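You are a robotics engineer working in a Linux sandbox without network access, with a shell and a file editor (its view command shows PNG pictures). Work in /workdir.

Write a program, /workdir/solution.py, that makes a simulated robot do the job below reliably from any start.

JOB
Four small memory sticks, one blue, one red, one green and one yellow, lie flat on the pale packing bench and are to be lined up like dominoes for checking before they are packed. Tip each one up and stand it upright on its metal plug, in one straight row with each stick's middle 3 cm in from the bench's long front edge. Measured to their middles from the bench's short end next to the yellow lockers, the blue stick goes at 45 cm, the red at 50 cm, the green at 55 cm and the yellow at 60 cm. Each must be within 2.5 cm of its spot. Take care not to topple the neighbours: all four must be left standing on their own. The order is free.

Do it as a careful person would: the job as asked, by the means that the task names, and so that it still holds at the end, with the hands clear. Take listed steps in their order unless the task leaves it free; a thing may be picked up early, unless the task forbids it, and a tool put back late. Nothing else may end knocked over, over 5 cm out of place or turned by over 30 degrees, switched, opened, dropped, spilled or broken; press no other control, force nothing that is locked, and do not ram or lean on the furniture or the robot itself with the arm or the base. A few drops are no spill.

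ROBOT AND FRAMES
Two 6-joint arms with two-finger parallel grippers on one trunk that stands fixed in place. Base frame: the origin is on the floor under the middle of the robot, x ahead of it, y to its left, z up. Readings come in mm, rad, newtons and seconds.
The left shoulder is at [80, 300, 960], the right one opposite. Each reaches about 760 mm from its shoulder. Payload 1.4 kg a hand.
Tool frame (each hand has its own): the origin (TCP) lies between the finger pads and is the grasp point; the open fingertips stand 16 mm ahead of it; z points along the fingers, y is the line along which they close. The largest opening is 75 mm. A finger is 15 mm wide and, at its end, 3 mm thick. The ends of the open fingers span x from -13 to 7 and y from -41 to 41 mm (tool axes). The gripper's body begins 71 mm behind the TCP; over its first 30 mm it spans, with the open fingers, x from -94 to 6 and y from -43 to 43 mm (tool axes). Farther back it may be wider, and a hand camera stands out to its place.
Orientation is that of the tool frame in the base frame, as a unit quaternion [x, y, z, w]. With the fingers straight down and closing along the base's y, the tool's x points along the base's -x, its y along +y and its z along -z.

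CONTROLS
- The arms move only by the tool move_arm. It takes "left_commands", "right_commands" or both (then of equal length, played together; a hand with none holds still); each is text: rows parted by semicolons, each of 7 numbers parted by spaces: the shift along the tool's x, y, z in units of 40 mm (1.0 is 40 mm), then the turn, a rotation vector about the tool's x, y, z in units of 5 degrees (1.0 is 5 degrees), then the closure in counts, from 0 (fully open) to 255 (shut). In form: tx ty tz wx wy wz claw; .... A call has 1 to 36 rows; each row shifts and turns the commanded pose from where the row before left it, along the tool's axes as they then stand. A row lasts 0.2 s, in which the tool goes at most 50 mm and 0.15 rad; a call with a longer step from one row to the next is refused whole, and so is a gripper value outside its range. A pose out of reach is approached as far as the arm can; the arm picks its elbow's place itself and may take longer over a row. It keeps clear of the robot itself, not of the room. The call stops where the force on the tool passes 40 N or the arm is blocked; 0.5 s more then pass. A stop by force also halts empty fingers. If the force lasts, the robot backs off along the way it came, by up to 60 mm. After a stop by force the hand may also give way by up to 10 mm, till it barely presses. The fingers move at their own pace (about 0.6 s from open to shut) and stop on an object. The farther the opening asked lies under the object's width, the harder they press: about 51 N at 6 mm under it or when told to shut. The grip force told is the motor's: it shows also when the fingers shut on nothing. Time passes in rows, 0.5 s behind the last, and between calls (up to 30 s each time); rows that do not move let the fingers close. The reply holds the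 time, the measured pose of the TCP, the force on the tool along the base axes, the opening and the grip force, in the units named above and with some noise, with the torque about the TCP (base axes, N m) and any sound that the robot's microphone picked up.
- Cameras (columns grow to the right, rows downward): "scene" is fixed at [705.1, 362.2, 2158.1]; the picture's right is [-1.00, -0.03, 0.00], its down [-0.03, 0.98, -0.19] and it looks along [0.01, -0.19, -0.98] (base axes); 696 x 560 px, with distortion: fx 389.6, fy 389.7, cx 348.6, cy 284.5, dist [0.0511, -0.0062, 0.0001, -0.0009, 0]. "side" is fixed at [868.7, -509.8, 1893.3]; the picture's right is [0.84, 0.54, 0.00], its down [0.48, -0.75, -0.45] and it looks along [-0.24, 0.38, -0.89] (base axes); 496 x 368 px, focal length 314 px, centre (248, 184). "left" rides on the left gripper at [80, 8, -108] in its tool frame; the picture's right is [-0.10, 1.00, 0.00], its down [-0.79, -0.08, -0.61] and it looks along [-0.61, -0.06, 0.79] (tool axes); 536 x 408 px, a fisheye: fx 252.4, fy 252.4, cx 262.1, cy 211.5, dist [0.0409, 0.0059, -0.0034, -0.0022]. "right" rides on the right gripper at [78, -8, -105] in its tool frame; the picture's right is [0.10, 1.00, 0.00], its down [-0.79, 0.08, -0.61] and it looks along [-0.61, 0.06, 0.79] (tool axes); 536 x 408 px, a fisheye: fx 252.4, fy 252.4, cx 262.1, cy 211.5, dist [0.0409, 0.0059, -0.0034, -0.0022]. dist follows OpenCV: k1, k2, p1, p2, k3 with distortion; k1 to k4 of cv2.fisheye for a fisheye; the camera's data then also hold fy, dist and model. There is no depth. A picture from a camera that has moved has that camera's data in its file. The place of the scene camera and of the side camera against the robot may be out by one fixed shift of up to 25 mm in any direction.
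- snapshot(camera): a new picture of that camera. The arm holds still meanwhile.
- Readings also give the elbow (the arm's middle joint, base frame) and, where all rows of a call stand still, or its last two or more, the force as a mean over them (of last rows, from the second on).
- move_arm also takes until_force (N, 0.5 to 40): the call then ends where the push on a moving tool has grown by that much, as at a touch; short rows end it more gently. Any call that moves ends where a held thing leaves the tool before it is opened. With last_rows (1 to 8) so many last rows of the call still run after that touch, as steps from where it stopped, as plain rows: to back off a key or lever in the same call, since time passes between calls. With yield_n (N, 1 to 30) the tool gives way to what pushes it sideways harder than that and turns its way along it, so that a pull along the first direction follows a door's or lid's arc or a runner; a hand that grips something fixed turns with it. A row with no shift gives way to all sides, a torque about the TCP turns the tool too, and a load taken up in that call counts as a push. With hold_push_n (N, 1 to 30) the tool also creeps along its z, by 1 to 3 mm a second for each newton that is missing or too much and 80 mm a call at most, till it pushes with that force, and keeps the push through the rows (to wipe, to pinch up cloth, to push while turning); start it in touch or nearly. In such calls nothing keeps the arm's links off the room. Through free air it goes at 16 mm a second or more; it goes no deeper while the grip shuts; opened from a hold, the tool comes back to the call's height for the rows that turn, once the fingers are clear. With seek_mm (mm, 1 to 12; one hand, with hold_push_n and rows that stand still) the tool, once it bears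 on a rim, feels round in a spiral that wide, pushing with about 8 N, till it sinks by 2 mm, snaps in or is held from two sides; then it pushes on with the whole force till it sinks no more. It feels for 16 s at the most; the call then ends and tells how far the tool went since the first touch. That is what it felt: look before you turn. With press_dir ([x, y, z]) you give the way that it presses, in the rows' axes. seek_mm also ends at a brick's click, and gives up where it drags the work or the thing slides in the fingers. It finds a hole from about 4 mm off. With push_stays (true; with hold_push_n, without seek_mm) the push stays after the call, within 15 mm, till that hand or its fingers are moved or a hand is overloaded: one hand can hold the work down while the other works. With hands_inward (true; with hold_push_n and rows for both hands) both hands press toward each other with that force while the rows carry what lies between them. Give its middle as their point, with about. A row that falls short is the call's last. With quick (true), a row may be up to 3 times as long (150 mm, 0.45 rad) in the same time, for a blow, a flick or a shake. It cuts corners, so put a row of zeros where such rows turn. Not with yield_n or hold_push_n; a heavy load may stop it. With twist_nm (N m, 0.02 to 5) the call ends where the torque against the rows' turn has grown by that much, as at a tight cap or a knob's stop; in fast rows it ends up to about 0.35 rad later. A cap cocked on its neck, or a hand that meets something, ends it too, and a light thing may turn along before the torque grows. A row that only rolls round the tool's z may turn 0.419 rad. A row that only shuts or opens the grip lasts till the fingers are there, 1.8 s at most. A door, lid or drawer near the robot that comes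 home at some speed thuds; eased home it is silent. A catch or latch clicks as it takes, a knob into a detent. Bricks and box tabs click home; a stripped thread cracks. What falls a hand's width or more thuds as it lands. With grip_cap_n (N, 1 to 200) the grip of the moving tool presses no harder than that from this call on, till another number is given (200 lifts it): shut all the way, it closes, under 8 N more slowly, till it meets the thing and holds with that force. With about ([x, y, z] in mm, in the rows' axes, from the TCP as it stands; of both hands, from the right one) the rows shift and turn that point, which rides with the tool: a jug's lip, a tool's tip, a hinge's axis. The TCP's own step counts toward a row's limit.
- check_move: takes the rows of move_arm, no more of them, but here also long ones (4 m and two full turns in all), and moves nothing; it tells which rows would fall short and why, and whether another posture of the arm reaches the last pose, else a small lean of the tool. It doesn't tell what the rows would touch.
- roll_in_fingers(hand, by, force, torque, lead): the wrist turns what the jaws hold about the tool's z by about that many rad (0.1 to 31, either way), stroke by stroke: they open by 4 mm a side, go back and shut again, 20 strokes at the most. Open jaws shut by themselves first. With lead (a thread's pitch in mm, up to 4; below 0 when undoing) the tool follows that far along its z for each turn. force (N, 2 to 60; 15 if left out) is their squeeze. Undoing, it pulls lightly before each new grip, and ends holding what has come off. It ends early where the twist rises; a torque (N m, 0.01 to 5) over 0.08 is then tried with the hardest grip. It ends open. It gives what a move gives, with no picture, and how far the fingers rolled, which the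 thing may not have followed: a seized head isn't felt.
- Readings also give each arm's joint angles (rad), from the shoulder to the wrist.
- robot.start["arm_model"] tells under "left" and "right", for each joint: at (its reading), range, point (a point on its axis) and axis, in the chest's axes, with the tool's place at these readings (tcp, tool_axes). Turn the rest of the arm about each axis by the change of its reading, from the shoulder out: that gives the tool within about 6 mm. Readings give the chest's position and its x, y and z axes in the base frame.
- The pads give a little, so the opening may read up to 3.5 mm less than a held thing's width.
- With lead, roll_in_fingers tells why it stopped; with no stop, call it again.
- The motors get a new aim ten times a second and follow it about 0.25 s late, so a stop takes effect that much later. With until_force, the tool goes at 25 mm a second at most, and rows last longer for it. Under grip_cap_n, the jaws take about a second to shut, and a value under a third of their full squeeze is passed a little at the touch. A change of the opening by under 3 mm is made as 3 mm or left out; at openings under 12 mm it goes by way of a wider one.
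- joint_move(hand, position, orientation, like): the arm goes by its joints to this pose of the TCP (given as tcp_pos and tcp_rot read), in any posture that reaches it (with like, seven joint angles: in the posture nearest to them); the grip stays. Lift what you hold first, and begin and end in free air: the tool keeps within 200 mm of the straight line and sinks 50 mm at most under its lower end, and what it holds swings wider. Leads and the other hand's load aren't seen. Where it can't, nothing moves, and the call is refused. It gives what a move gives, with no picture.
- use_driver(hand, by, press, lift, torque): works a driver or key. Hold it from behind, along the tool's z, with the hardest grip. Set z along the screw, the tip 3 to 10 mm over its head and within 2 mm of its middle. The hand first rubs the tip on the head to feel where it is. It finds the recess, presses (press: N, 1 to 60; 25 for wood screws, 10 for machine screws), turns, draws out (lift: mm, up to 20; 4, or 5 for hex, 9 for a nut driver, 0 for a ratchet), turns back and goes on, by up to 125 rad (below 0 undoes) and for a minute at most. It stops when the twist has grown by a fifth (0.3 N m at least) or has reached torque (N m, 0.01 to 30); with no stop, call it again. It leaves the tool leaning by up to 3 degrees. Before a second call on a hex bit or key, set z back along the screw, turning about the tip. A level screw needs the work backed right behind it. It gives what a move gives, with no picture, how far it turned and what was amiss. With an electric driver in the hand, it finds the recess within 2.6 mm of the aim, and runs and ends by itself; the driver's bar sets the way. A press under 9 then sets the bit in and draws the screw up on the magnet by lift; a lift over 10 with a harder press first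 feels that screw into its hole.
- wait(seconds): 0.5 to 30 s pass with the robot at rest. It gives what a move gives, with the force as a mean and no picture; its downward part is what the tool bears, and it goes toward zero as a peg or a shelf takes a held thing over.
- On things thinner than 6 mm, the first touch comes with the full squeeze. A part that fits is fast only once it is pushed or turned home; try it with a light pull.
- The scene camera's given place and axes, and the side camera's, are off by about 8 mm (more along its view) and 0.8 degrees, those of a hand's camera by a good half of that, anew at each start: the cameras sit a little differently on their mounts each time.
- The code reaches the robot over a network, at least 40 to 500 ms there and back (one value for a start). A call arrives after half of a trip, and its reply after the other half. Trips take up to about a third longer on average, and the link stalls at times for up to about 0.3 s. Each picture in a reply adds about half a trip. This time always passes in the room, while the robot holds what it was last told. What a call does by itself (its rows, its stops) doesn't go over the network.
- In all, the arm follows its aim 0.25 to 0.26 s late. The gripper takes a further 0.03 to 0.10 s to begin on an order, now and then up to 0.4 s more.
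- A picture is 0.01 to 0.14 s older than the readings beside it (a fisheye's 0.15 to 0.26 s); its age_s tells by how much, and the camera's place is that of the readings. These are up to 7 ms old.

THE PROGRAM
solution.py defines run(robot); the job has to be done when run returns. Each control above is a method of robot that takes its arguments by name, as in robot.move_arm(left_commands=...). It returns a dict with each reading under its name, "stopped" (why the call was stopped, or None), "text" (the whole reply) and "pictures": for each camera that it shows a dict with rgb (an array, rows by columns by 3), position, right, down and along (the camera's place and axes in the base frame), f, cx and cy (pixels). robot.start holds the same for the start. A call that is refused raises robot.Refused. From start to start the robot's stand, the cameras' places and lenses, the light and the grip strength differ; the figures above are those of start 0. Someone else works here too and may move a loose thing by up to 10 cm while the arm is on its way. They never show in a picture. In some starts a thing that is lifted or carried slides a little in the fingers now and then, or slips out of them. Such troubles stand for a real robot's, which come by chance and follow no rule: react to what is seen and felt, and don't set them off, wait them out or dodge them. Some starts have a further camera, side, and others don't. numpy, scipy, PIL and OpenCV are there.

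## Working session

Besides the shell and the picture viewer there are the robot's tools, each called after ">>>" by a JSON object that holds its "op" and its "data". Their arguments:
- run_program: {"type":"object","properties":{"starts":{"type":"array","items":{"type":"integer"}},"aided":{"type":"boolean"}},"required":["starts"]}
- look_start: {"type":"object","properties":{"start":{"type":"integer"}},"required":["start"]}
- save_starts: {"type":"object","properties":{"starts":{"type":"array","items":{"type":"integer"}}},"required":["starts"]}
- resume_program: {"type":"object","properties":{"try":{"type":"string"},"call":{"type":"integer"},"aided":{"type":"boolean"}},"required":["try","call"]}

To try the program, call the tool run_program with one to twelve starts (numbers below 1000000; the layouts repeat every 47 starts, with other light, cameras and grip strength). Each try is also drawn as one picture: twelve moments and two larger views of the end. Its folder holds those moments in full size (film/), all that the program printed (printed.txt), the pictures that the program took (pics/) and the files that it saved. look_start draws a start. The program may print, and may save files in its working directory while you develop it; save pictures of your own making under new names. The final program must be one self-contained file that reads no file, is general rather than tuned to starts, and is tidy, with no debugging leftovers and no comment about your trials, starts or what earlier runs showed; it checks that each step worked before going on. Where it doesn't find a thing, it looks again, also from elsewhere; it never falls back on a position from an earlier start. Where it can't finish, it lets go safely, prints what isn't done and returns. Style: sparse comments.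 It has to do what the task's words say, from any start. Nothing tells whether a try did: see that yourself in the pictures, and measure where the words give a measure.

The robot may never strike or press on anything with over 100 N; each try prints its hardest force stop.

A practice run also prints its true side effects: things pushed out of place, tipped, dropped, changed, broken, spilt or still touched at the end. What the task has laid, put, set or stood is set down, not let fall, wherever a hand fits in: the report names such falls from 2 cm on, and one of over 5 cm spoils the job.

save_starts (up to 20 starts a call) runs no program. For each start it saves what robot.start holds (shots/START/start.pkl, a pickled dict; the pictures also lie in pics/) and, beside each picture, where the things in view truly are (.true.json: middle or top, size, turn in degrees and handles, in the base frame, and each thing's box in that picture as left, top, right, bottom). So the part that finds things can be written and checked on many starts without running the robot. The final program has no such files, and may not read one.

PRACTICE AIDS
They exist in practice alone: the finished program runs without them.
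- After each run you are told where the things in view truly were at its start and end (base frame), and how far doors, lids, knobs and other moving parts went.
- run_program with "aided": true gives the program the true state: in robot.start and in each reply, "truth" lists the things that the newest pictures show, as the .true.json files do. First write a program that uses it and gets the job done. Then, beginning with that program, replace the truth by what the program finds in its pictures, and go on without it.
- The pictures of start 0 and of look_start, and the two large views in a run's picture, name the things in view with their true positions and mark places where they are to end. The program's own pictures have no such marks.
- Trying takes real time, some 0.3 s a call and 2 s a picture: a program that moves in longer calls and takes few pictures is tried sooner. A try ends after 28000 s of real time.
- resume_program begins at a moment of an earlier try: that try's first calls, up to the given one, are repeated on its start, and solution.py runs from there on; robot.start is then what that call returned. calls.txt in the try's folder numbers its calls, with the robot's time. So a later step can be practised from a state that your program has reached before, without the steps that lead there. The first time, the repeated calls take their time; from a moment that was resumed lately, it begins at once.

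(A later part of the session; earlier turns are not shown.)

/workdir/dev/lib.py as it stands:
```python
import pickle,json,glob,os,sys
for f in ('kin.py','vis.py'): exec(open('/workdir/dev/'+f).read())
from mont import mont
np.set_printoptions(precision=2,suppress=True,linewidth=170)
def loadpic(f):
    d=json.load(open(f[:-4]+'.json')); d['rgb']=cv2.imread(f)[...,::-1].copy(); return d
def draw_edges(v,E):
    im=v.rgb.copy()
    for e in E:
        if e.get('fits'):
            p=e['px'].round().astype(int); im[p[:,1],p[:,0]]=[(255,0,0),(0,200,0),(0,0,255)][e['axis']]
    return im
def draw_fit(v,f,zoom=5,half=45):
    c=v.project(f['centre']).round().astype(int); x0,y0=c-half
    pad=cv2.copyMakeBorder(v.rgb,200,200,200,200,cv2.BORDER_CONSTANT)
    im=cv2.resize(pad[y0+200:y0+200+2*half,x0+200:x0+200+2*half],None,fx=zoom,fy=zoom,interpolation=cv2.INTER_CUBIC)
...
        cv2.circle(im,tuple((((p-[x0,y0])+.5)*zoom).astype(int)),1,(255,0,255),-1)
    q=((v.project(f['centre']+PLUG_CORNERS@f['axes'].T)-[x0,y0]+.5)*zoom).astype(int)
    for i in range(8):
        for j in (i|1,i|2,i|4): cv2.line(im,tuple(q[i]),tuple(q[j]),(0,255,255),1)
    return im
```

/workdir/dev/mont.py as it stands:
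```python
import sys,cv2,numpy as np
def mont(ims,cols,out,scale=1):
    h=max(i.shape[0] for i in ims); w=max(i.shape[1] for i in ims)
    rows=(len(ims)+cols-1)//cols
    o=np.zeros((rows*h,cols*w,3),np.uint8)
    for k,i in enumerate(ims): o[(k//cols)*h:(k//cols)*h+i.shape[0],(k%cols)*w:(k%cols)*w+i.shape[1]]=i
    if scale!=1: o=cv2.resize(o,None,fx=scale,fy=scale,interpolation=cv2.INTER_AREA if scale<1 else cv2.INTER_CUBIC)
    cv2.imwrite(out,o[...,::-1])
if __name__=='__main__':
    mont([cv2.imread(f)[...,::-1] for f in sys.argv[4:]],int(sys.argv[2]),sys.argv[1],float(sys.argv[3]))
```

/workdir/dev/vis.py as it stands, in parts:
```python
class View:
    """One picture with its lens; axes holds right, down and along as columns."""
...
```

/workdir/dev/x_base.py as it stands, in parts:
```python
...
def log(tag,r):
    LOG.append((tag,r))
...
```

View /workdir/m1.png

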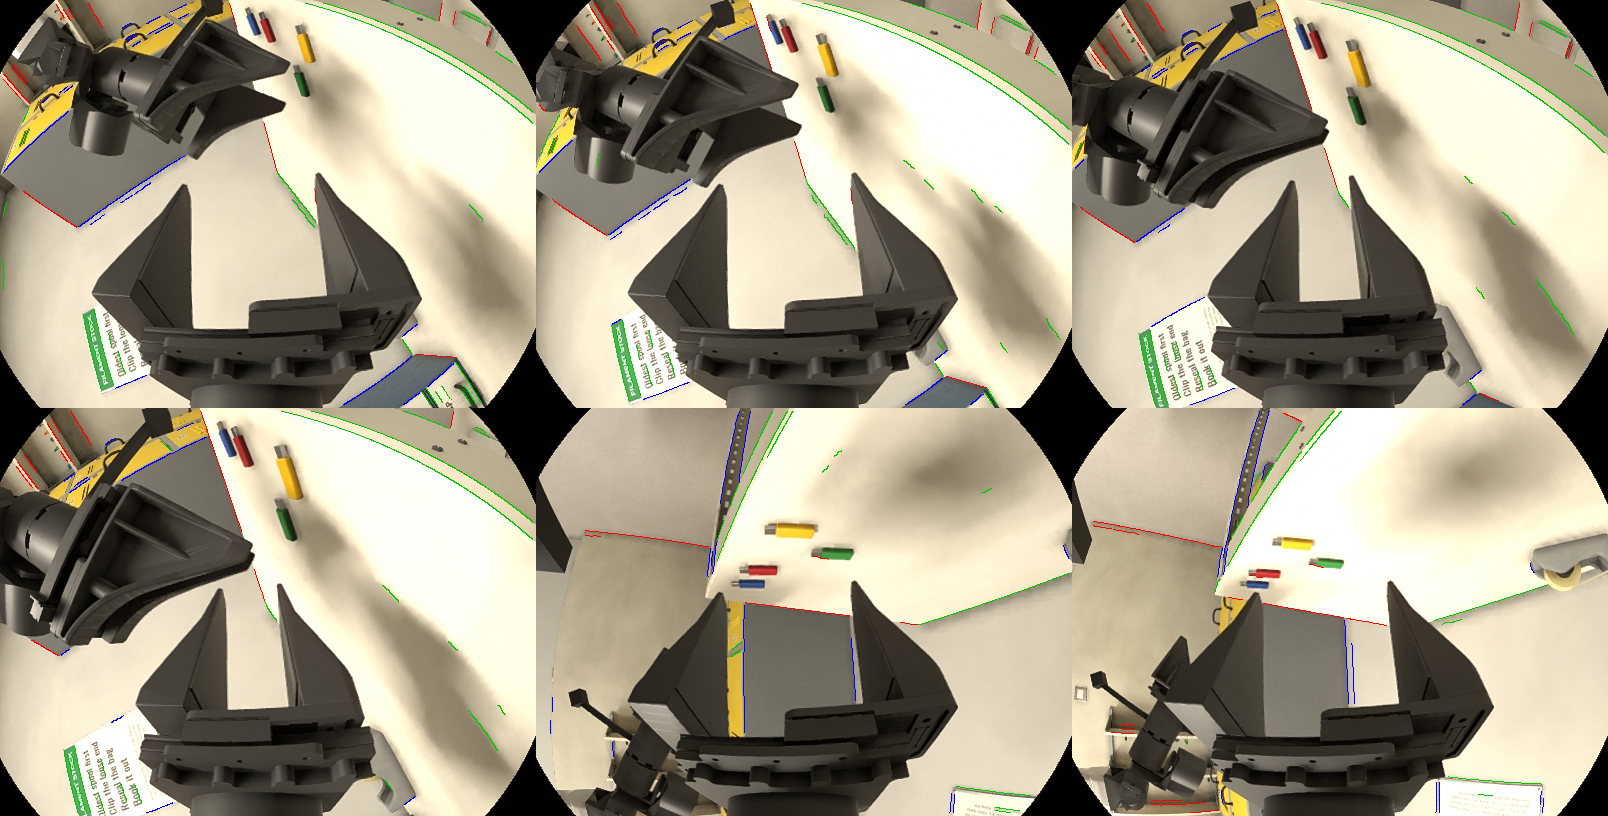

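```bash
cd /workdir/dev; sed -n 1,16p ../runs/005_start1/printed.txt | cut -c1-120; head -16 ../runs/005_start1/calls.txt | tr '\n' ';'; python3 - <<'E'
from lib import *
L=pickle.load(open(f'../runs/005_start1/log.pkl','rb'))
R=[r for t,r in L if t=='right']
for r in R[:6]:
    v=View(r['pictures']['right']); Rr=Rot.from_quat(r['right_tcp_rot']).as_matrix()
    print(r['time_s'],r['pictures']['right']['age_s'],Rr.T@v.axes[:,2],r['right_wrist_torque'])
mont([R[i]['pictures']['right']['rgb'] for i in (0,3,4)],3,'../m1.png')
E
```

```text
right t 1.5 cmd [ 400.6 -300.9  989.7] err [ 0.3  0.  -6.3] [-0.  1.  0.] F [-0.9 -1.  -2.8] w 75.0
left t 3.0 cmd [398.6 299.5 993. ] err [-1.1 -0.2 -2.5] [0.  0.2 0. ] F [-3.7 -0.9 -3.3] w 75.0
right t 4.8 cmd [ 400. -300. 1040.] err [ 1.8 -0.9 -0.4] [0.2 0.5 0.1] F [5.9 0.2 4.9] w 75.0
left t 6.6 cmd [ 400.  300. 1040.] err [ 0.6  0.3 -0.5] [ 0.   0.5 -0.1] F [ 5.2 -1.8  3.3] w 75.0
right t 8.4 cmd [ 530. -250. 1060.] err [-3.  -0.7 -2.7] [0.1 0.2 0.5] F [-3.3 -1.  -1.5] w 75.0
right t 10.4 cmd [ 550. -150. 1030.] err [-1.  -3.4  9.1] [ 0.4 -1.1 -0.5] F [3.6 0.8 2.8] w 75.0
right t 12.6 cmd [ 580. -250.  970.] err [-0.2 -0.8  5.3] [-0.1 -0.6 -0.5] F [8.3 1.4 5.2] w 75.0
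right t 14.7 cmd [ 580. -100.  970.] err [-1.4  0.6  1. ] [0.  0.4 0.6] F [-5.4 -3.  -0.8] w 75.0
right t 16.6 cmd [ 580. -150.  980.] err [0.8 2.1 3.5] [-0.1 -1.  -0.2] F [ 1.1  0.5 -0.3] w 75.0
right t 19.1 cmd [ 530.  -50. 1010.] err [-0.3 -0.3  3. ] [0.5 0.1 0.4] F [-1.3 -1.7 -1. ] w 75.0
right t 22.4 cmd [ 550. -200. 1000.] err [-0.1  0.9  4. ] [-0.  -0.6 -0.3] F [-10.6   0.5  -5.3] w 75.0
right t 25.5 cmd [ 530. -150. 1020.] err [ 0.9 -0.6 -6.8] [0.  0.7 0.7] F [-0.2 -0.6 -2.5] w 75.0
right t 28.7 cmd [ 530. -150. 1020.] err [-0.4 -0.6  6.3] [ 0.5 -0.4 -0.1] F [-1.2 -1.1  0.5] w 75.0
right t 31.3 cmd [ 490. -150. 1060.] err [ 1.7 -0.1 -2.6] [-0.3  0.5  0.5] F [7.8 4.  3.9] w 75.0
right t 34.2 cmd [590.   0. 990.] err [-1.1  0.4  4.6] [ 0.  -0.3 -0.1] F [-12.6  -4.4  -3.4] w 75.0
right t 36.8 cmd [ 580. -150.  970.] err [1.7 2.5 5.6] [ 0.2 -0.7  0.7] F [9.7 2.9 3. ] w 75.0
1 1.5 s move_arm;2 3.0 s move_arm;3 4.8 s move_arm;4 6.6 s move_arm;5 8.4 s move_arm;6 8.6 s snapshot;7 10.4 s move_arm;8 10.7 s snapshot;9 12.6 s move_arm;10 12.8 s snapshot;11 14.7 s move_arm;12 15.0 s snapshot;13 16.6 s move_arm;14 16.9 s snapshot;15 19.1 s move_arm;16 19.4 s snapshot;8.4 0.192 [-0.59  0.06  0.8 ] [0.04, -0.04, 0.04]
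10.4 0.182 [-0.61  0.06  0.79] [-0.02, 0.05, -0.1]
12.6 0.187 [-0.61  0.06  0.79] [-0.02, 0.12, -0.06]
14.7 0.19 [-0.59  0.06  0.8 ] [0.06, -0.09, 0.07]
16.6 0.192 [-0.62  0.06  0.78] [-0.01, -0.01, 0.04]
19.1 0.195 [-0.62  0.07  0.78] [0.01, 0.03, 0.04]
```

View /workdir/m1.png

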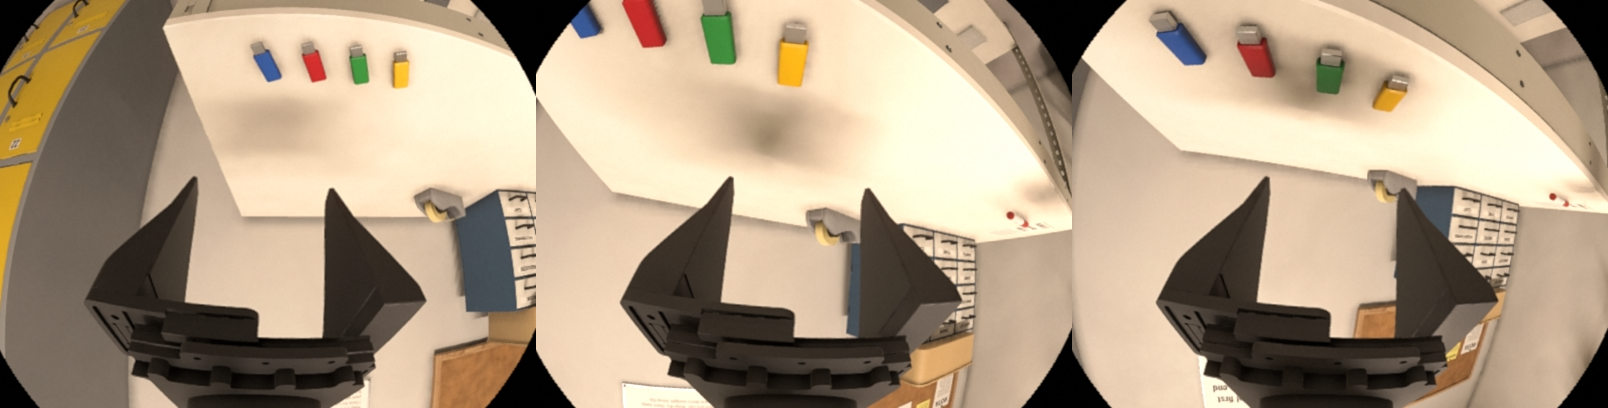

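```bash
cd /workdir; ls; ls dev runs; cat dev/kin.py; cat dev/x_base.py; cat dev/x2.py
```

```text
dev
m1.png
m2.png
pics
runs
shots
solution.py
start0
tab.py
dev:
kin.py
lib.py
mont.py
r1.py
r2.py
r3.py
t1.py
t2.py
t3.py
t4.py
t5.py
t6.py
vis.py
x1.py
x2.py
x_base.py

runs:
004_start0
005_start1
005_start2
005_start6
import numpy as np, cv2, time
from scipy.spatial.transform import Rotation as Rot
from scipy.optimize import least_squares
from scipy import ndimage

def unit(v):
    v = np.asarray(v, float)
    return v / np.linalg.norm(v)

def rot(v):
    return cv2.Rodrigues(np.asarray(v, float))[0]

def rotvec(R):
    return Rot.from_matrix(R).as_rotvec()

def tool_axes(az, pitch, flip=False):
    a, p = np.radians([az, pitch])
    z = np.array([np.cos(p) * np.cos(a), np.cos(p) * np.sin(a), -np.sin(p)])
    y = np.array([-np.sin(a), np.cos(a), 0.0]) * (-1 if flip else 1)
    return np.column_stack([np.cross(y, z), y, z])

J = [0, 1, 3, 4, 5, 6]
class Chain:
    def __init__(self, start, hand):
        m = start["arm_model"][hand]
        self.at = np.array(m["at"])[J]
        self.lim = np.array(m["range"])[J]
        self.pt = np.array(m["point"])[J] + np.array(start["chest position"])
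        self.ax = np.array([unit(a) for a in np.array(m["axis"])[J]])
        self.tcp = np.array(m["tcp"]) + np.array(start["chest position"])
        self.R = Rot.from_matrix(np.array(m["tool_axes"]).T).as_matrix()
    def fk(self, q, full=False):
        R, t = np.eye(3), np.zeros(3)
        pts, axs = [], []
        for a, p, d in zip(self.ax, self.pt, q - self.at):
            pts.append(R @ p + t); axs.append(R @ a)
            r = rot(a * d)
            t = t + R @ (p - r @ p)
            R = R @ r
        out = (R @ self.tcp + t, R @ self.R)
        return out + (np.array(pts), np.array(axs)) if full else out
    def ik(self, p, R, q0=None):
        q = self.at.copy() if q0 is None else np.array(q0, float)
        lo, hi = self.lim[:, 0].copy(), self.lim[:, 1]
        lo[2] = 0.3
        for _ in range(60):
            pp, RR, pts, axs = self.fk(q, True)
            e = np.r_[p - pp, 200 * rotvec(R @ RR.T)]
            if np.linalg.norm(e) < 0.05: break
            Jm = np.vstack([np.cross(axs, pp - pts).T, 200 * axs.T])
            d = np.linalg.solve(Jm.T @ Jm + 30 * np.eye(6), Jm.T @ e)
            q = np.clip(q + d * min(1, 0.4 / np.abs(d).max()), lo, hi)
        return q, np.linalg.norm(e)
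import pickle
LOG=[]
def log(tag,r):
    LOG.append((tag,r))
def dump():
    pickle.dump(LOG,open('log.pkl','wb'))

class Arm:
    def __init__(self, robot, hand):
        self.robot, self.hand = robot, hand
        self.chain = Chain(robot.start, hand)
        self.read(robot.start)
        self.cp, self.cR = self.p.copy(), self.R.copy()
        self.claw = 0
    def read(self, r):
        h = self.hand
        self.p = np.array(r[h + "_tcp_pos"], float)
        self.R = Rot.from_quat(r[h + "_tcp_rot"]).as_matrix()
        self.q = np.array(r[h + "_joint angles"])[J]
        self.force = np.array(r[h + "_force"])
        self.width = r[h + "_gripper_width"]
        self.last = r
    def rows(self, p, R, step=30, turn=0.11, hold=0):
        d, w = p - self.cp, rotvec(self.cR.T @ R)
        n = int(max(1, np.ceil(np.linalg.norm(d) / step), np.ceil(np.linalg.norm(w) / turn)))
        out = []
        for i in range(n):
            Ri = self.cR @ rot(w * i / n)
            out.append(np.r_[Ri.T @ d / n / 40, np.degrees(w) / n / 5])
        return out + [np.zeros(6)] * hold
    def go(self, p, R, claw=None, step=30, turn=0.11, hold=0, **kw):
        p = np.array(p, float)
        if claw is not None: self.claw = claw
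        rows = self.rows(p, R, step, turn, hold)
        for i in range(0, len(rows), 36):
            txt = ";".join(" ".join("%.5f" % v for v in r) + " %d" % self.claw for r in rows[i:i + 36])
            r = self.robot.move_arm(**{self.hand + "_commands": txt}, **kw)
            self.read(r)
            if r["stopped"]: print("STOP", r["stopped"]); break
        self.cp, self.cR = p, R
        print(self.hand, 't', r['time_s'], 'cmd', p.round(1), 'err', (self.p - p).round(1), np.degrees(rotvec(self.R @ R.T)).round(1), 'F', self.force, 'w', self.width)
        return r
def handover_poses(c,A=58,e=27,roll=-8,p=60,th=50):
    a=np.radians(A); u=-np.array([np.cos(a),np.sin(a),0]); n=np.array([0,0,1.]); w=np.cross(n,u)
    S=rot(w*np.radians(e))@np.column_stack([u,w,n]); S=rot(S[:,0]*np.radians(roll))@S
    u,w,n=S.T; p=np.radians(p); th=np.radians(th)
    zR=-np.cos(p)*u-np.sin(p)*n; RR=np.column_stack([np.cross(-w,zR),-w,zR]); pR=c+12*u-11*zR
    zL=np.cos(th)*u+np.sin(th)*w; RL=np.column_stack([np.cross(-n,zL),-n,zL]); pL=c-10*u-6*zL
    return pR,RR,pL,RL
def run(robot):
    L,R=Arm(robot,'left'),Arm(robot,'right')
    log('start',robot.start)
    T={t['name']:t for t in robot.start['truth']}
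    b=T['packing bench top']['top']; X=b[0]-300; Y=b[1]-600
    R.go(R.p+[0,0,100],R.R); L.go(L.p+[0,0,100],L.R)
    def snap(a):
        r=robot.snapshot(camera=a.hand); log(a.hand,dict(a.last,pictures=r['pictures']))
    R.go((400,-300,1040),tool_axes(0,60)); L.go((400,300,1040),tool_axes(0,60))
    for dx,dy,z,az,pitch,roll in [(0,100,1060,-10,65,0),(20,200,1030,10,60,0),(50,100,970,20,60,0),(50,250,970,20,60,0),(50,200,980,20,45,0),(0,300,1010,-15,50,0),(20,150,1000,45,50,0),(0,200,1020,10,50,30),(0,200,1020,10,50,-30),(-40,200,1060,0,35,0),(60,350,990,50,35,0),(50,200,970,20,60,0)]:
        R.go((X+dx,Y+dy,z),tool_axes(az,pitch)@rot([0,0,np.radians(roll)])); snap(R)
    pR,RR,pL,RL=handover_poses(np.array([X+55,Y+340,1000.]))
    R.go(pR,RR); snap(R)
    L.go(pL-100*RL[:,2]+[0,0,30],RL); snap(L)
    L.go(pL-70*RL[:,2],RL); snap(L); snap(R)
    for claw in (0,150):
        rows=L.rows(pL,RL,10)
        print(robot.check_move(left_commands=";".join(" ".join("%.5f" % v for v in r) + " %d" % claw for r in rows))['text'])
    R.go(pR,RR,claw=200,hold=3)
    for d in (50,35,20,10,0):
        r=L.go(pL-d*RL[:,2],RL,claw=150,step=8); print([l for l in r['text'].split('\n') if 'reach' in l or 'clear' in l])
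        if d in (35,0): snap(L); snap(R)
    log('scene',robot.snapshot(camera='scene'))
    L.go(pL-80*RL[:,2],RL,claw=0); R.go((X-60,-300,1040),tool_axes(0,60),claw=0)
    for dx,dy,z,az,pitch,roll in [(10,330,1030,-60,55,0),(0,400,1060,-50,55,0),(-30,450,1100,-60,50,0),(30,450,975,0,40,0),(30,600,975,0,40,0),(30,550,1010,-20,55,0),(30,500,1010,20,45,0),(0,500,1020,0,45,30),(0,500,1020,0,45,-30),(30,500,990,0,40,0)]:
        L.go((X+dx,Y+dy,z),tool_axes(az,pitch)@rot([0,0,np.radians(roll)])); snap(L)
    print('steps')
    for d,n in (([0,0,0],2),([0,0,-1],16),([0,1.5,0],6),([1.5,0,0],6),([0,0,1.5],8)):
        for i in range(n): L.go(L.cp+d,L.cR)
    dump()
```

```bash
cd /workdir; cat dev/vis.py; cat dev/lib.py; cat dev/mont.py
```

```text
class View:
    """One picture with its lens; axes holds right, down and along as columns."""

    def __init__(self, pic):
        self.rgb = np.asarray(pic["rgb"])
        self.pos = np.array(pic["position"], float)
        self.axes = Rot.from_matrix(np.column_stack([pic["right"], pic["down"], pic["along"]])).as_matrix()
        self.focal = np.array([pic["f"], pic.get("fy", pic["f"])], float)
        self.centre = np.array([pic["cx"], pic["cy"]], float)
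        self.fisheye = pic.get("model") == "fisheye"
        self.dist = np.zeros(5)
        given = pic.get("dist")
        if given is not None:
            self.dist[:len(given)] = given

    def _bend(self, t):
        k = self.dist
        return t * (1 + t**2 * (k[0] + t**2 * (k[1] + t**2 * (k[2] + t**2 * k[3]))))

    def _warp(self, xy):
        k1, k2, p1, p2, k3 = self.dist
        x, y = xy[..., 0], xy[..., 1]
        r = x * x + y * y
        g = 1 + r * (k1 + r * (k2 + r * k3))
        return np.stack([x * g + 2 * p1 * x * y + p2 * (r + 2 * x * x),
                         y * g + p1 * (r + 2 * y * y) + 2 * p2 * x * y], -1)

    def pixel(self, local):
        local = np.asarray(local, float)
        if self.fisheye:
            r = np.hypot(local[..., 0], local[..., 1]) + 1e-9
            xy = local[..., :2] * (self._bend(np.minimum(np.arctan2(r, local[..., 2]), 1.6)) / r)[..., None]
        else:
            xy = self._warp(local[..., :2] / np.maximum(local[..., 2:], 1e-6))
        return xy * self.focal + self.centre

    def ray(self, px):
        seen = (np.asarray(px, float) - self.centre) / self.focal
        if self.fisheye:
            r = np.hypot(seen[..., 0], seen[..., 1]) + 1e-9
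            t = r.copy()
            for _ in range(8):
                t = t + r - self._bend(t)
            return np.concatenate([seen * (np.sin(t) / r)[..., None], np.cos(t)[..., None]], -1)
        xy = seen.copy()
        for _ in range(8):
            xy = xy + seen - self._warp(xy)
        v = np.concatenate([xy, np.ones_like(xy[..., :1])], -1)
        return v / np.linalg.norm(v, axis=-1, keepdims=True)

    def project(self, points):
        return self.pixel((np.asarray(points, float) - self.pos) @ self.axes)

    def on_plane(self, px, z):
        d = self.ray(px) @ self.axes.T
        return self.pos + d * ((z - self.pos[2]) / d[..., 2:])


def sample(img, px):
    px = np.asarray(px)
    return ndimage.map_coordinates(img, [px[..., 1], px[..., 0]], order=1, mode="nearest")


def edge_points(view, skip=None):
    grey = cv2.GaussianBlur(np.sqrt(view.rgb.astype(np.float32).mean(2) * 255), (0, 0), 1.1)
    gx, gy = cv2.Scharr(grey, cv2.CV_32F, 1, 0) / 32, cv2.Scharr(grey, cv2.CV_32F, 0, 1) / 32
    mag = np.hypot(gx, gy)
    low = max(1.0, 2.5 * np.median(mag))
    thin = cv2.Canny((gx * 64).astype(np.int16), (gy * 64).astype(np.int16), 64 * low, 100 * low, L2gradient=True) > 0
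    thin[:3] = thin[-3:] = thin[:, :3] = thin[:, -3:] = False
    if skip is not None:
        thin &= ~skip
    rows, cols = np.nonzero(thin)
    px = np.column_stack([cols, rows]).astype(float)
    across = np.column_stack([gx[thin], gy[thin]]) / mag[thin][:, None]
    a, b, c = sample(mag, px - across), mag[thin], sample(mag, px + across)
    px += across * np.clip(0.5 * (a - c) / np.minimum(a - 2 * b + c, -1e-6), -0.7, 0.7)[:, None]
    return rows, cols, px, across


def straight_edges(view, skip=None, shortest=14):
    """Straight edges that may run along an axis of the room, as bundles of rays."""
    rows, cols, px, across = edge_points(view, skip)
    rays = view.ray(px)
    normal = np.cross(rays, view.ray(px + across[:, ::-1] * [1, -1]))
    normal /= np.linalg.norm(normal, axis=1, keepdims=True)
    f, found = view.focal[0], []
    for k, axis in enumerate(view.axes):
        side = np.cross(rays, axis)
        agree = (normal * side).sum(1) / np.linalg.norm(side, axis=1)
        for sign in (1, -1):
            use = np.nonzero(sign * agree > np.cos(0.35))[0]
            mask = np.zeros(view.rgb.shape[:2], np.uint8)
            mask[rows[use], cols[use]] = 1
            label = cv2.connectedComponents(mask, connectivity=8)[1][rows[use], cols[use]]
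            todo = [use[label == i] for i in np.nonzero(np.bincount(label) >= shortest)[0]]
            while todo:
                part = todo.pop()
                if len(part) < shortest:
                    continue
                n, t, m = np.linalg.eigh(rays[part].T @ rays[part])[1].T
                along, off = rays[part] @ t, rays[part] @ n * f
                if off.std() < 0.3:
                    found.append(dict(axis=k, n=n, t=t, m=m, rays=rays[part], px=px[part], count=len(part),
                                      spread=along.std(), noise=max(off.std(), 0.12) / f))
                else:
                    order = part[np.argsort(along)]
                    todo += [order[:len(order) // 2], order[len(order) // 2:]]
    return found


def room_axes(view, edges, prior=0.06):
    """Camera axes that best line the edges up with the room, and the covariance of that turn."""
    kind = np.array([e["axis"] for e in edges])
    n, t, m = (np.array([e[k] for e in edges]) for k in "ntm")
    count, spread, noise = (np.array([e[k] for e in edges]) for k in ("count", "spread", "noise"))
    d = view.axes[kind]
    sigma = np.sqrt(6 * noise**2 / count * ((d * m).sum(1)**2 + ((d * t).sum(1) / spread)**2) + 0.0015**2)
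    slope = np.cross(n @ view.axes.T, np.eye(3)[kind])
    miss = (n * d).sum(1)
    weight = np.sqrt(count)
    picks = np.random.default_rng(0).choice(len(edges), (3000, 3), p=count / count.sum())
    lhs, rhs = slope[picks], -miss[picks]
    turns = np.linalg.solve(lhs.transpose(0, 2, 1) @ lhs + 1e-4 * np.eye(3), lhs.transpose(0, 2, 1) @ rhs[..., None])[..., 0]
    off = (miss + turns @ slope.T) / np.hypot(sigma, 0.003)
    score = np.exp(-off**2 / 2) @ weight - 2 * ((turns / prior)**2).sum(1)
    turn = turns[score.argmax()]
    for _ in range(12):
        axes = rot(turn) @ view.axes
        miss = (n * axes[kind]).sum(1)
        slope = np.cross(n @ axes.T, np.eye(3)[kind])
        w = 1 / (1 + (miss / sigma / 2.5)**2)**2 / sigma**2
        info = slope.T @ (slope * w[:, None]) + np.eye(3) / prior**2
        turn = rotvec(rot(-np.linalg.solve(info, slope.T @ (w * miss) + turn / prior**2)) @ rot(turn))
    for e, m_, s_ in zip(edges, miss, sigma):
        e["fits"] = abs(m_) < 3 * s_
    return rot(turn) @ view.axes, np.linalg.inv(info)


def dark_parts(view):
    value = cv2.GaussianBlur(view.rgb, (0, 0), 1).max(2)
    dark = cv2.morphologyEx((value < 0.33 * np.percentile(value, 90)).astype(np.uint8), cv2.MORPH_OPEN, np.ones((5, 5), np.uint8))
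    return cv2.dilate(dark, np.ones((9, 9), np.uint8)) > 0


def find_tip(grey, guess):
    """Pixel of the end of the dark finger that points up the picture near guess."""
    x, y = np.round(guess).astype(int)
    left, top = x - 34, y - 34
    patch = cv2.GaussianBlur(grey[top:y + 50, left:x + 35], (0, 0), 0.8)
    rows, cols = np.mgrid[-8:15, -12:13]
    inside = (rows > 2) & (np.abs(cols) < 1 + 0.2 * rows)
    outside = (rows < -1) & (np.hypot(rows, cols) < 8) | (rows >= -1) & (rows < 6) & (np.abs(cols) > 6 + 0.8 * rows)
    level = np.log(patch + 10)
    score = (ndimage.minimum_filter(level, footprint=np.pad(outside, ((6, 0), (0, 0))))
             - ndimage.maximum_filter(level, footprint=np.pad(inside, ((6, 0), (0, 0)))))[:68]
    r, c = np.unravel_index(score.argmax(), score.shape)
    if score[r, c] < 0.12:
        return None
    r, c = r + top, c + left
    zoom = 8
    fine = cv2.resize(cv2.GaussianBlur(grey, (0, 0), 0.6)[r - 8:r + 12, c - 10:c + 11], None, fx=zoom, fy=zoom, interpolation=cv2.INTER_CUBIC)
    label = ndimage.label(fine < (np.median(grey[r + 5:r + 11, c - 1:c + 2]) + np.median(grey[r - 7:r - 3, c - 4:c + 5])) / 2)[0]
    rows, cols = np.nonzero(label == label[16 * zoom, 10 * zoom])
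    end = rows < rows.min() + 3 * zoom
    return np.array([c - 10 + (cols[end].mean() + 0.5) / zoom - 0.5, r - 8 + rows.min() / zoom - 0.5])


# A stick's axes are: towards the plug, across its width, through its thickness. Its origin is the middle of its body.
BODY = np.array([40.0, 18.0, 9.0])
PLUG = np.array([12.0, 12.0, 4.5])
BEVEL = np.array([2.0, 3.0, 3.0])
CORNERS = np.array([[x, y, z] for x in (-0.5, 0.5) for y in (-0.5, 0.5) for z in (-0.5, 0.5)])
PLUG_CORNERS = CORNERS * PLUG + [(BODY[0] + PLUG[0]) / 2, 0, 0]
HUES = {"blue": (222, 22), "red": (357, 20), "green": (135, 35), "yellow": (46, 15)}
EDGE_BIAS = 0.15
LACKS = {"blue": (0.7, 0.3, 0), "red": (0, 0.5, 0.5), "green": (0.5, 0, 0.5), "yellow": (0, 0, 1)}
TINTS = {"blue": (-0.7, -0.3, 1), "red": (1, -0.5, -0.5), "green": (-0.7, 1, -0.3), "yellow": (0.6, 0.4, -1)}


def balanced(view):
    """The picture with its colour cast taken out and the bench's brightness near 1."""
    if not hasattr(view, "even"):
        rgb = cv2.GaussianBlur(view.rgb.astype(np.float32), (0, 0), 0.6)
        flat = rgb[::3, ::3].reshape(-1, 3)
        high = flat.max(1)
        pale = flat[(high > 90) & (high < 245) & (flat.min(1) > 0.62 * high)]
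        cast = np.median(pale / pale.mean(1, keepdims=True), 0) if len(pale) > 50 else 1.0
        view.even = (rgb / cast / np.percentile(flat.mean(1), 92)).astype(np.float32)
    return view.even


def blobs(view, colour, least=12):
    """Pixels of each patch of this colour."""
    hue, sat, value = cv2.split(cv2.cvtColor(balanced(view), cv2.COLOR_RGB2HSV))
    middle, span = HUES[colour]
    floor = {"yellow": 0.5, "green": 0.28}.get(colour, 0.42)
    mask = (np.abs((hue - middle + 180) % 360 - 180) < span) & (sat > floor) & (value * sat > (0.2 if colour == "yellow" else 0.09))
    count, label, stats, _ = cv2.connectedComponentsWithStats(mask.astype(np.uint8))
    return [np.argwhere(label == i)[:, ::-1].astype(float) for i in range(1, count) if stats[i, 4] >= least]


def hull_of(view, points):
    return cv2.convexHull(view.project(points).astype(np.float32))


def outline(view, centre, axes):
    """Points along the edges that bound the coloured body in the picture: place, outward way, edge's way, rounding."""
    eye = (view.pos - centre) @ axes
    rows = []

    def add(a, b, out, radius):
        ends = view.project(centre + np.array([a, b]) @ axes.T)
        count = int(np.linalg.norm(ends[1] - ends[0]) / 1.5)
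        rows.extend(np.r_[a + (k + 0.5) / count * (b - a), out, unit(b - a), radius] for k in range(count))

    inner = CORNERS * (BODY - 2 * BEVEL)
    for i in range(8):
        for j in {i | 1, i | 2, i | 4} - {i}:
            out = unit(np.cross(inner[i] - eye, inner[j] - eye))
            side = (inner - inner[i]) @ out
            if side.max() < 1e-6 or side.min() > -1e-6:
                add(inner[i], inner[j], -out if side.max() > 1e-6 else out, np.linalg.norm(BEVEL * out))
    if eye[0] > BODY[0] / 2 and abs(eye[2]) > 0.3 * np.linalg.norm(eye):
        a, b = (np.array([BODY[0] / 2, s * (PLUG[1] / 2 - 1.5), np.sign(eye[2]) * PLUG[2] / 2]) for s in (-1, 1))
        out = unit(np.cross(a - eye, b - eye))
        add(a, b, out * np.sign(out[0]), 0.0)
    rows = np.array(rows).reshape(-1, 10)
    return rows[:, :3], rows[:, 3:6], rows[:, 6:9], rows[:, 9]


def trace(view, colour, centre, axes, reach):
    """Rays to where the colour really ends near the expected outline, leaving out what fingers or plug hide."""
    points, outs, ways, radii = outline(view, centre, axes)
    px = view.project(centre + (points + radii[:, None] * outs) @ axes.T)
    across = view.project(centre + (points + (radii[:, None] + 1) * outs) @ axes.T) - px
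    across /= np.linalg.norm(across, axis=1, keepdims=True)
    hidden = np.zeros(len(px), bool)
    if (view.pos - centre) @ axes[:, 0] > BODY[0] / 2:
        plug = hull_of(view, centre + PLUG_CORNERS @ axes.T)
        hidden = np.array([cv2.pointPolygonTest(plug, tuple(p), True) > -1.5 for p in px], bool) & (radii > 0)
    steps = np.arange(-reach - 3, reach + 3.1, 0.5)
    spots = px[:, None] + across[:, None] * steps[:, None]
    rgb = np.stack([sample(balanced(view)[..., k], spots) for k in range(3)], -1)
    tint = ndimage.gaussian_filter1d(rgb @ TINTS[colour] / (rgb.max(2) + 0.05), 1.0, axis=1, mode="nearest")
    rise = ndimage.gaussian_filter1d(rgb @ LACKS[colour], 1.2, axis=1, order=1, mode="nearest")
    fade = np.zeros_like(tint)
    fade[:, 6:-6] = tint[:, :-12] - tint[:, 10:-2]
    best = (np.maximum(rise, 0) * np.maximum(fade, 0) * np.exp(-(steps / reach)**2 / 2))[:, 6:-6].argmax(1) + 6
    each = np.arange(len(px))
    for _ in range(2):
        best = np.clip(best + np.argmax([rise[each, best + k] for k in (-1, 0, 1)], 0) - 1, 6, len(steps) - 7)
    a, b, c = (rise[each, best + k] for k in (-1, 0, 1))
    px = px + across * (steps[best] + 0.25 * np.clip((a - c) / np.minimum(a - 2 * b + c, -1e-9), -1, 1))[:, None]
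    hidden |= rgb[each, best + 6].max(1) < 0.3
    good = ~hidden & (b >= np.maximum(a, c)) & (b > 0.008) & (fade[each, best] > 0.12) & (tint[each, best + 6] < 0.25)
    return points[good], outs[good], ways[good], radii[good], view.ray(px[good]) @ view.axes.T, int((~hidden).sum())


def fit_stick(view, colour, centre, axes, shift=(20, 20, 20), turn=(0.2, 0.2, 0.2), expect=None):
    """Fit the body's outline. shift (base axes) and turn (stick axes) say how far it may be from the guess."""
    centre0, axes0 = (centre, axes) if expect is None else expect
    scale = np.r_[shift, turn].astype(float)
    x = np.r_[centre - centre0, rotvec(axes0.T @ axes)]
    for reach in (8, 6, 4, 3, 2):
        centre, axes = centre0 + x[:3], axes0 @ rot(x[3:])
        if not 30 < (centre - view.pos) @ view.axes[:, 2] < 700:
            return None
        points, outs, ways, radii, rays, open_count = trace(view, colour, centre, axes, reach)
        if len(points) < 10:
            return None
        gain = view.focal[0] / np.linalg.norm(centre - view.pos)

        def misses(x):
            a = axes0 @ rot(x[3:])
            k = np.cross(ways @ a.T, rays)
            k /= np.linalg.norm(k, axis=1, keepdims=True) * np.sign((k * (outs @ a.T)).sum(1))[:, None]
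            return (((view.pos - centre0 - x[:3] - points @ a.T) * k).sum(1) - radii) * gain + EDGE_BIAS

        for _ in range(4):
            miss = misses(x)
            slope = np.column_stack([(misses(x + h) - miss) / h.sum() for h in np.diag([0.01] * 3 + [1e-4] * 3)])
            w = 1 / (1 + (miss / (0.3 * reach))**2) / 0.6**2
            info = slope.T @ (slope * w[:, None]) + np.diag(scale**-2)
            x = x - np.linalg.solve(info, slope.T @ (w * miss) + x / scale**2)
    close = np.abs(misses(x)) < 1
    return dict(centre=centre0 + x[:3], axes=axes0 @ rot(x[3:]), cov=np.linalg.inv(info), count=int(close.sum()),
                share=close.sum() / open_count, rms=np.sqrt(np.mean(misses(x)**2)))


def flat_axes(yaw):
    return rot([0, 0, yaw])


def plug_signs(view, centre, axes):
    """How much detail shows where the plug would be."""
    grey = cv2.GaussianBlur(balanced(view).mean(2), (0, 0), 0.9)
    slope = np.hypot(*np.gradient(grey))
    mask, body = np.zeros((2,) + grey.shape, np.uint8)
    cv2.fillConvexPoly(mask, hull_of(view, centre + PLUG_CORNERS @ axes.T).round().astype(np.int32), 1)
    cv2.fillConvexPoly(body, hull_of(view, centre + (CORNERS * BODY) @ axes.T).round().astype(np.int32), 1)
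    use = (cv2.dilate(mask, np.ones((3, 3), np.uint8)) > 0) & (cv2.dilate(body, np.ones((7, 7), np.uint8)) == 0) & ~dark_parts(view)
    return slope[use].mean() if use.sum() > 5 else np.nan
import pickle,json,glob,os,sys
for f in ('kin.py','vis.py'): exec(open('/workdir/dev/'+f).read())
from mont import mont
np.set_printoptions(precision=2,suppress=True,linewidth=170)
def loadpic(f):
    d=json.load(open(f[:-4]+'.json')); d['rgb']=cv2.imread(f)[...,::-1].copy(); return d
def draw_edges(v,E):
    im=v.rgb.copy()
    for e in E:
        if e.get('fits'):
            p=e['px'].round().astype(int); im[p[:,1],p[:,0]]=[(255,0,0),(0,200,0),(0,0,255)][e['axis']]
    return im
def draw_fit(v,f,zoom=5,half=45):
    c=v.project(f['centre']).round().astype(int); x0,y0=c-half
    pad=cv2.copyMakeBorder(v.rgb,200,200,200,200,cv2.BORDER_CONSTANT)
    im=cv2.resize(pad[y0+200:y0+200+2*half,x0+200:x0+200+2*half],None,fx=zoom,fy=zoom,interpolation=cv2.INTER_CUBIC)
    P,O,W,Rr=outline(v,f['centre'],f['axes'])
    for p in v.project(f['centre']+(P+Rr[:,None]*O)@f['axes'].T):
        cv2.circle(im,tuple((((p-[x0,y0])+.5)*zoom).astype(int)),1,(255,0,255),-1)
    q=((v.project(f['centre']+PLUG_CORNERS@f['axes'].T)-[x0,y0]+.5)*zoom).astype(int)
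    for i in range(8):
        for j in (i|1,i|2,i|4): cv2.line(im,tuple(q[i]),tuple(q[j]),(0,255,255),1)
    return im
import sys,cv2,numpy as np
def mont(ims,cols,out,scale=1):
    h=max(i.shape[0] for i in ims); w=max(i.shape[1] for i in ims)
    rows=(len(ims)+cols-1)//cols
    o=np.zeros((rows*h,cols*w,3),np.uint8)
    for k,i in enumerate(ims): o[(k//cols)*h:(k//cols)*h+i.shape[0],(k%cols)*w:(k%cols)*w+i.shape[1]]=i
    if scale!=1: o=cv2.resize(o,None,fx=scale,fy=scale,interpolation=cv2.INTER_AREA if scale<1 else cv2.INTER_CUBIC)
    cv2.imwrite(out,o[...,::-1])
if __name__=='__main__':
    mont([cv2.imread(f)[...,::-1] for f in sys.argv[4:]],int(sys.argv[2]),sys.argv[1],float(sys.argv[3]))
```

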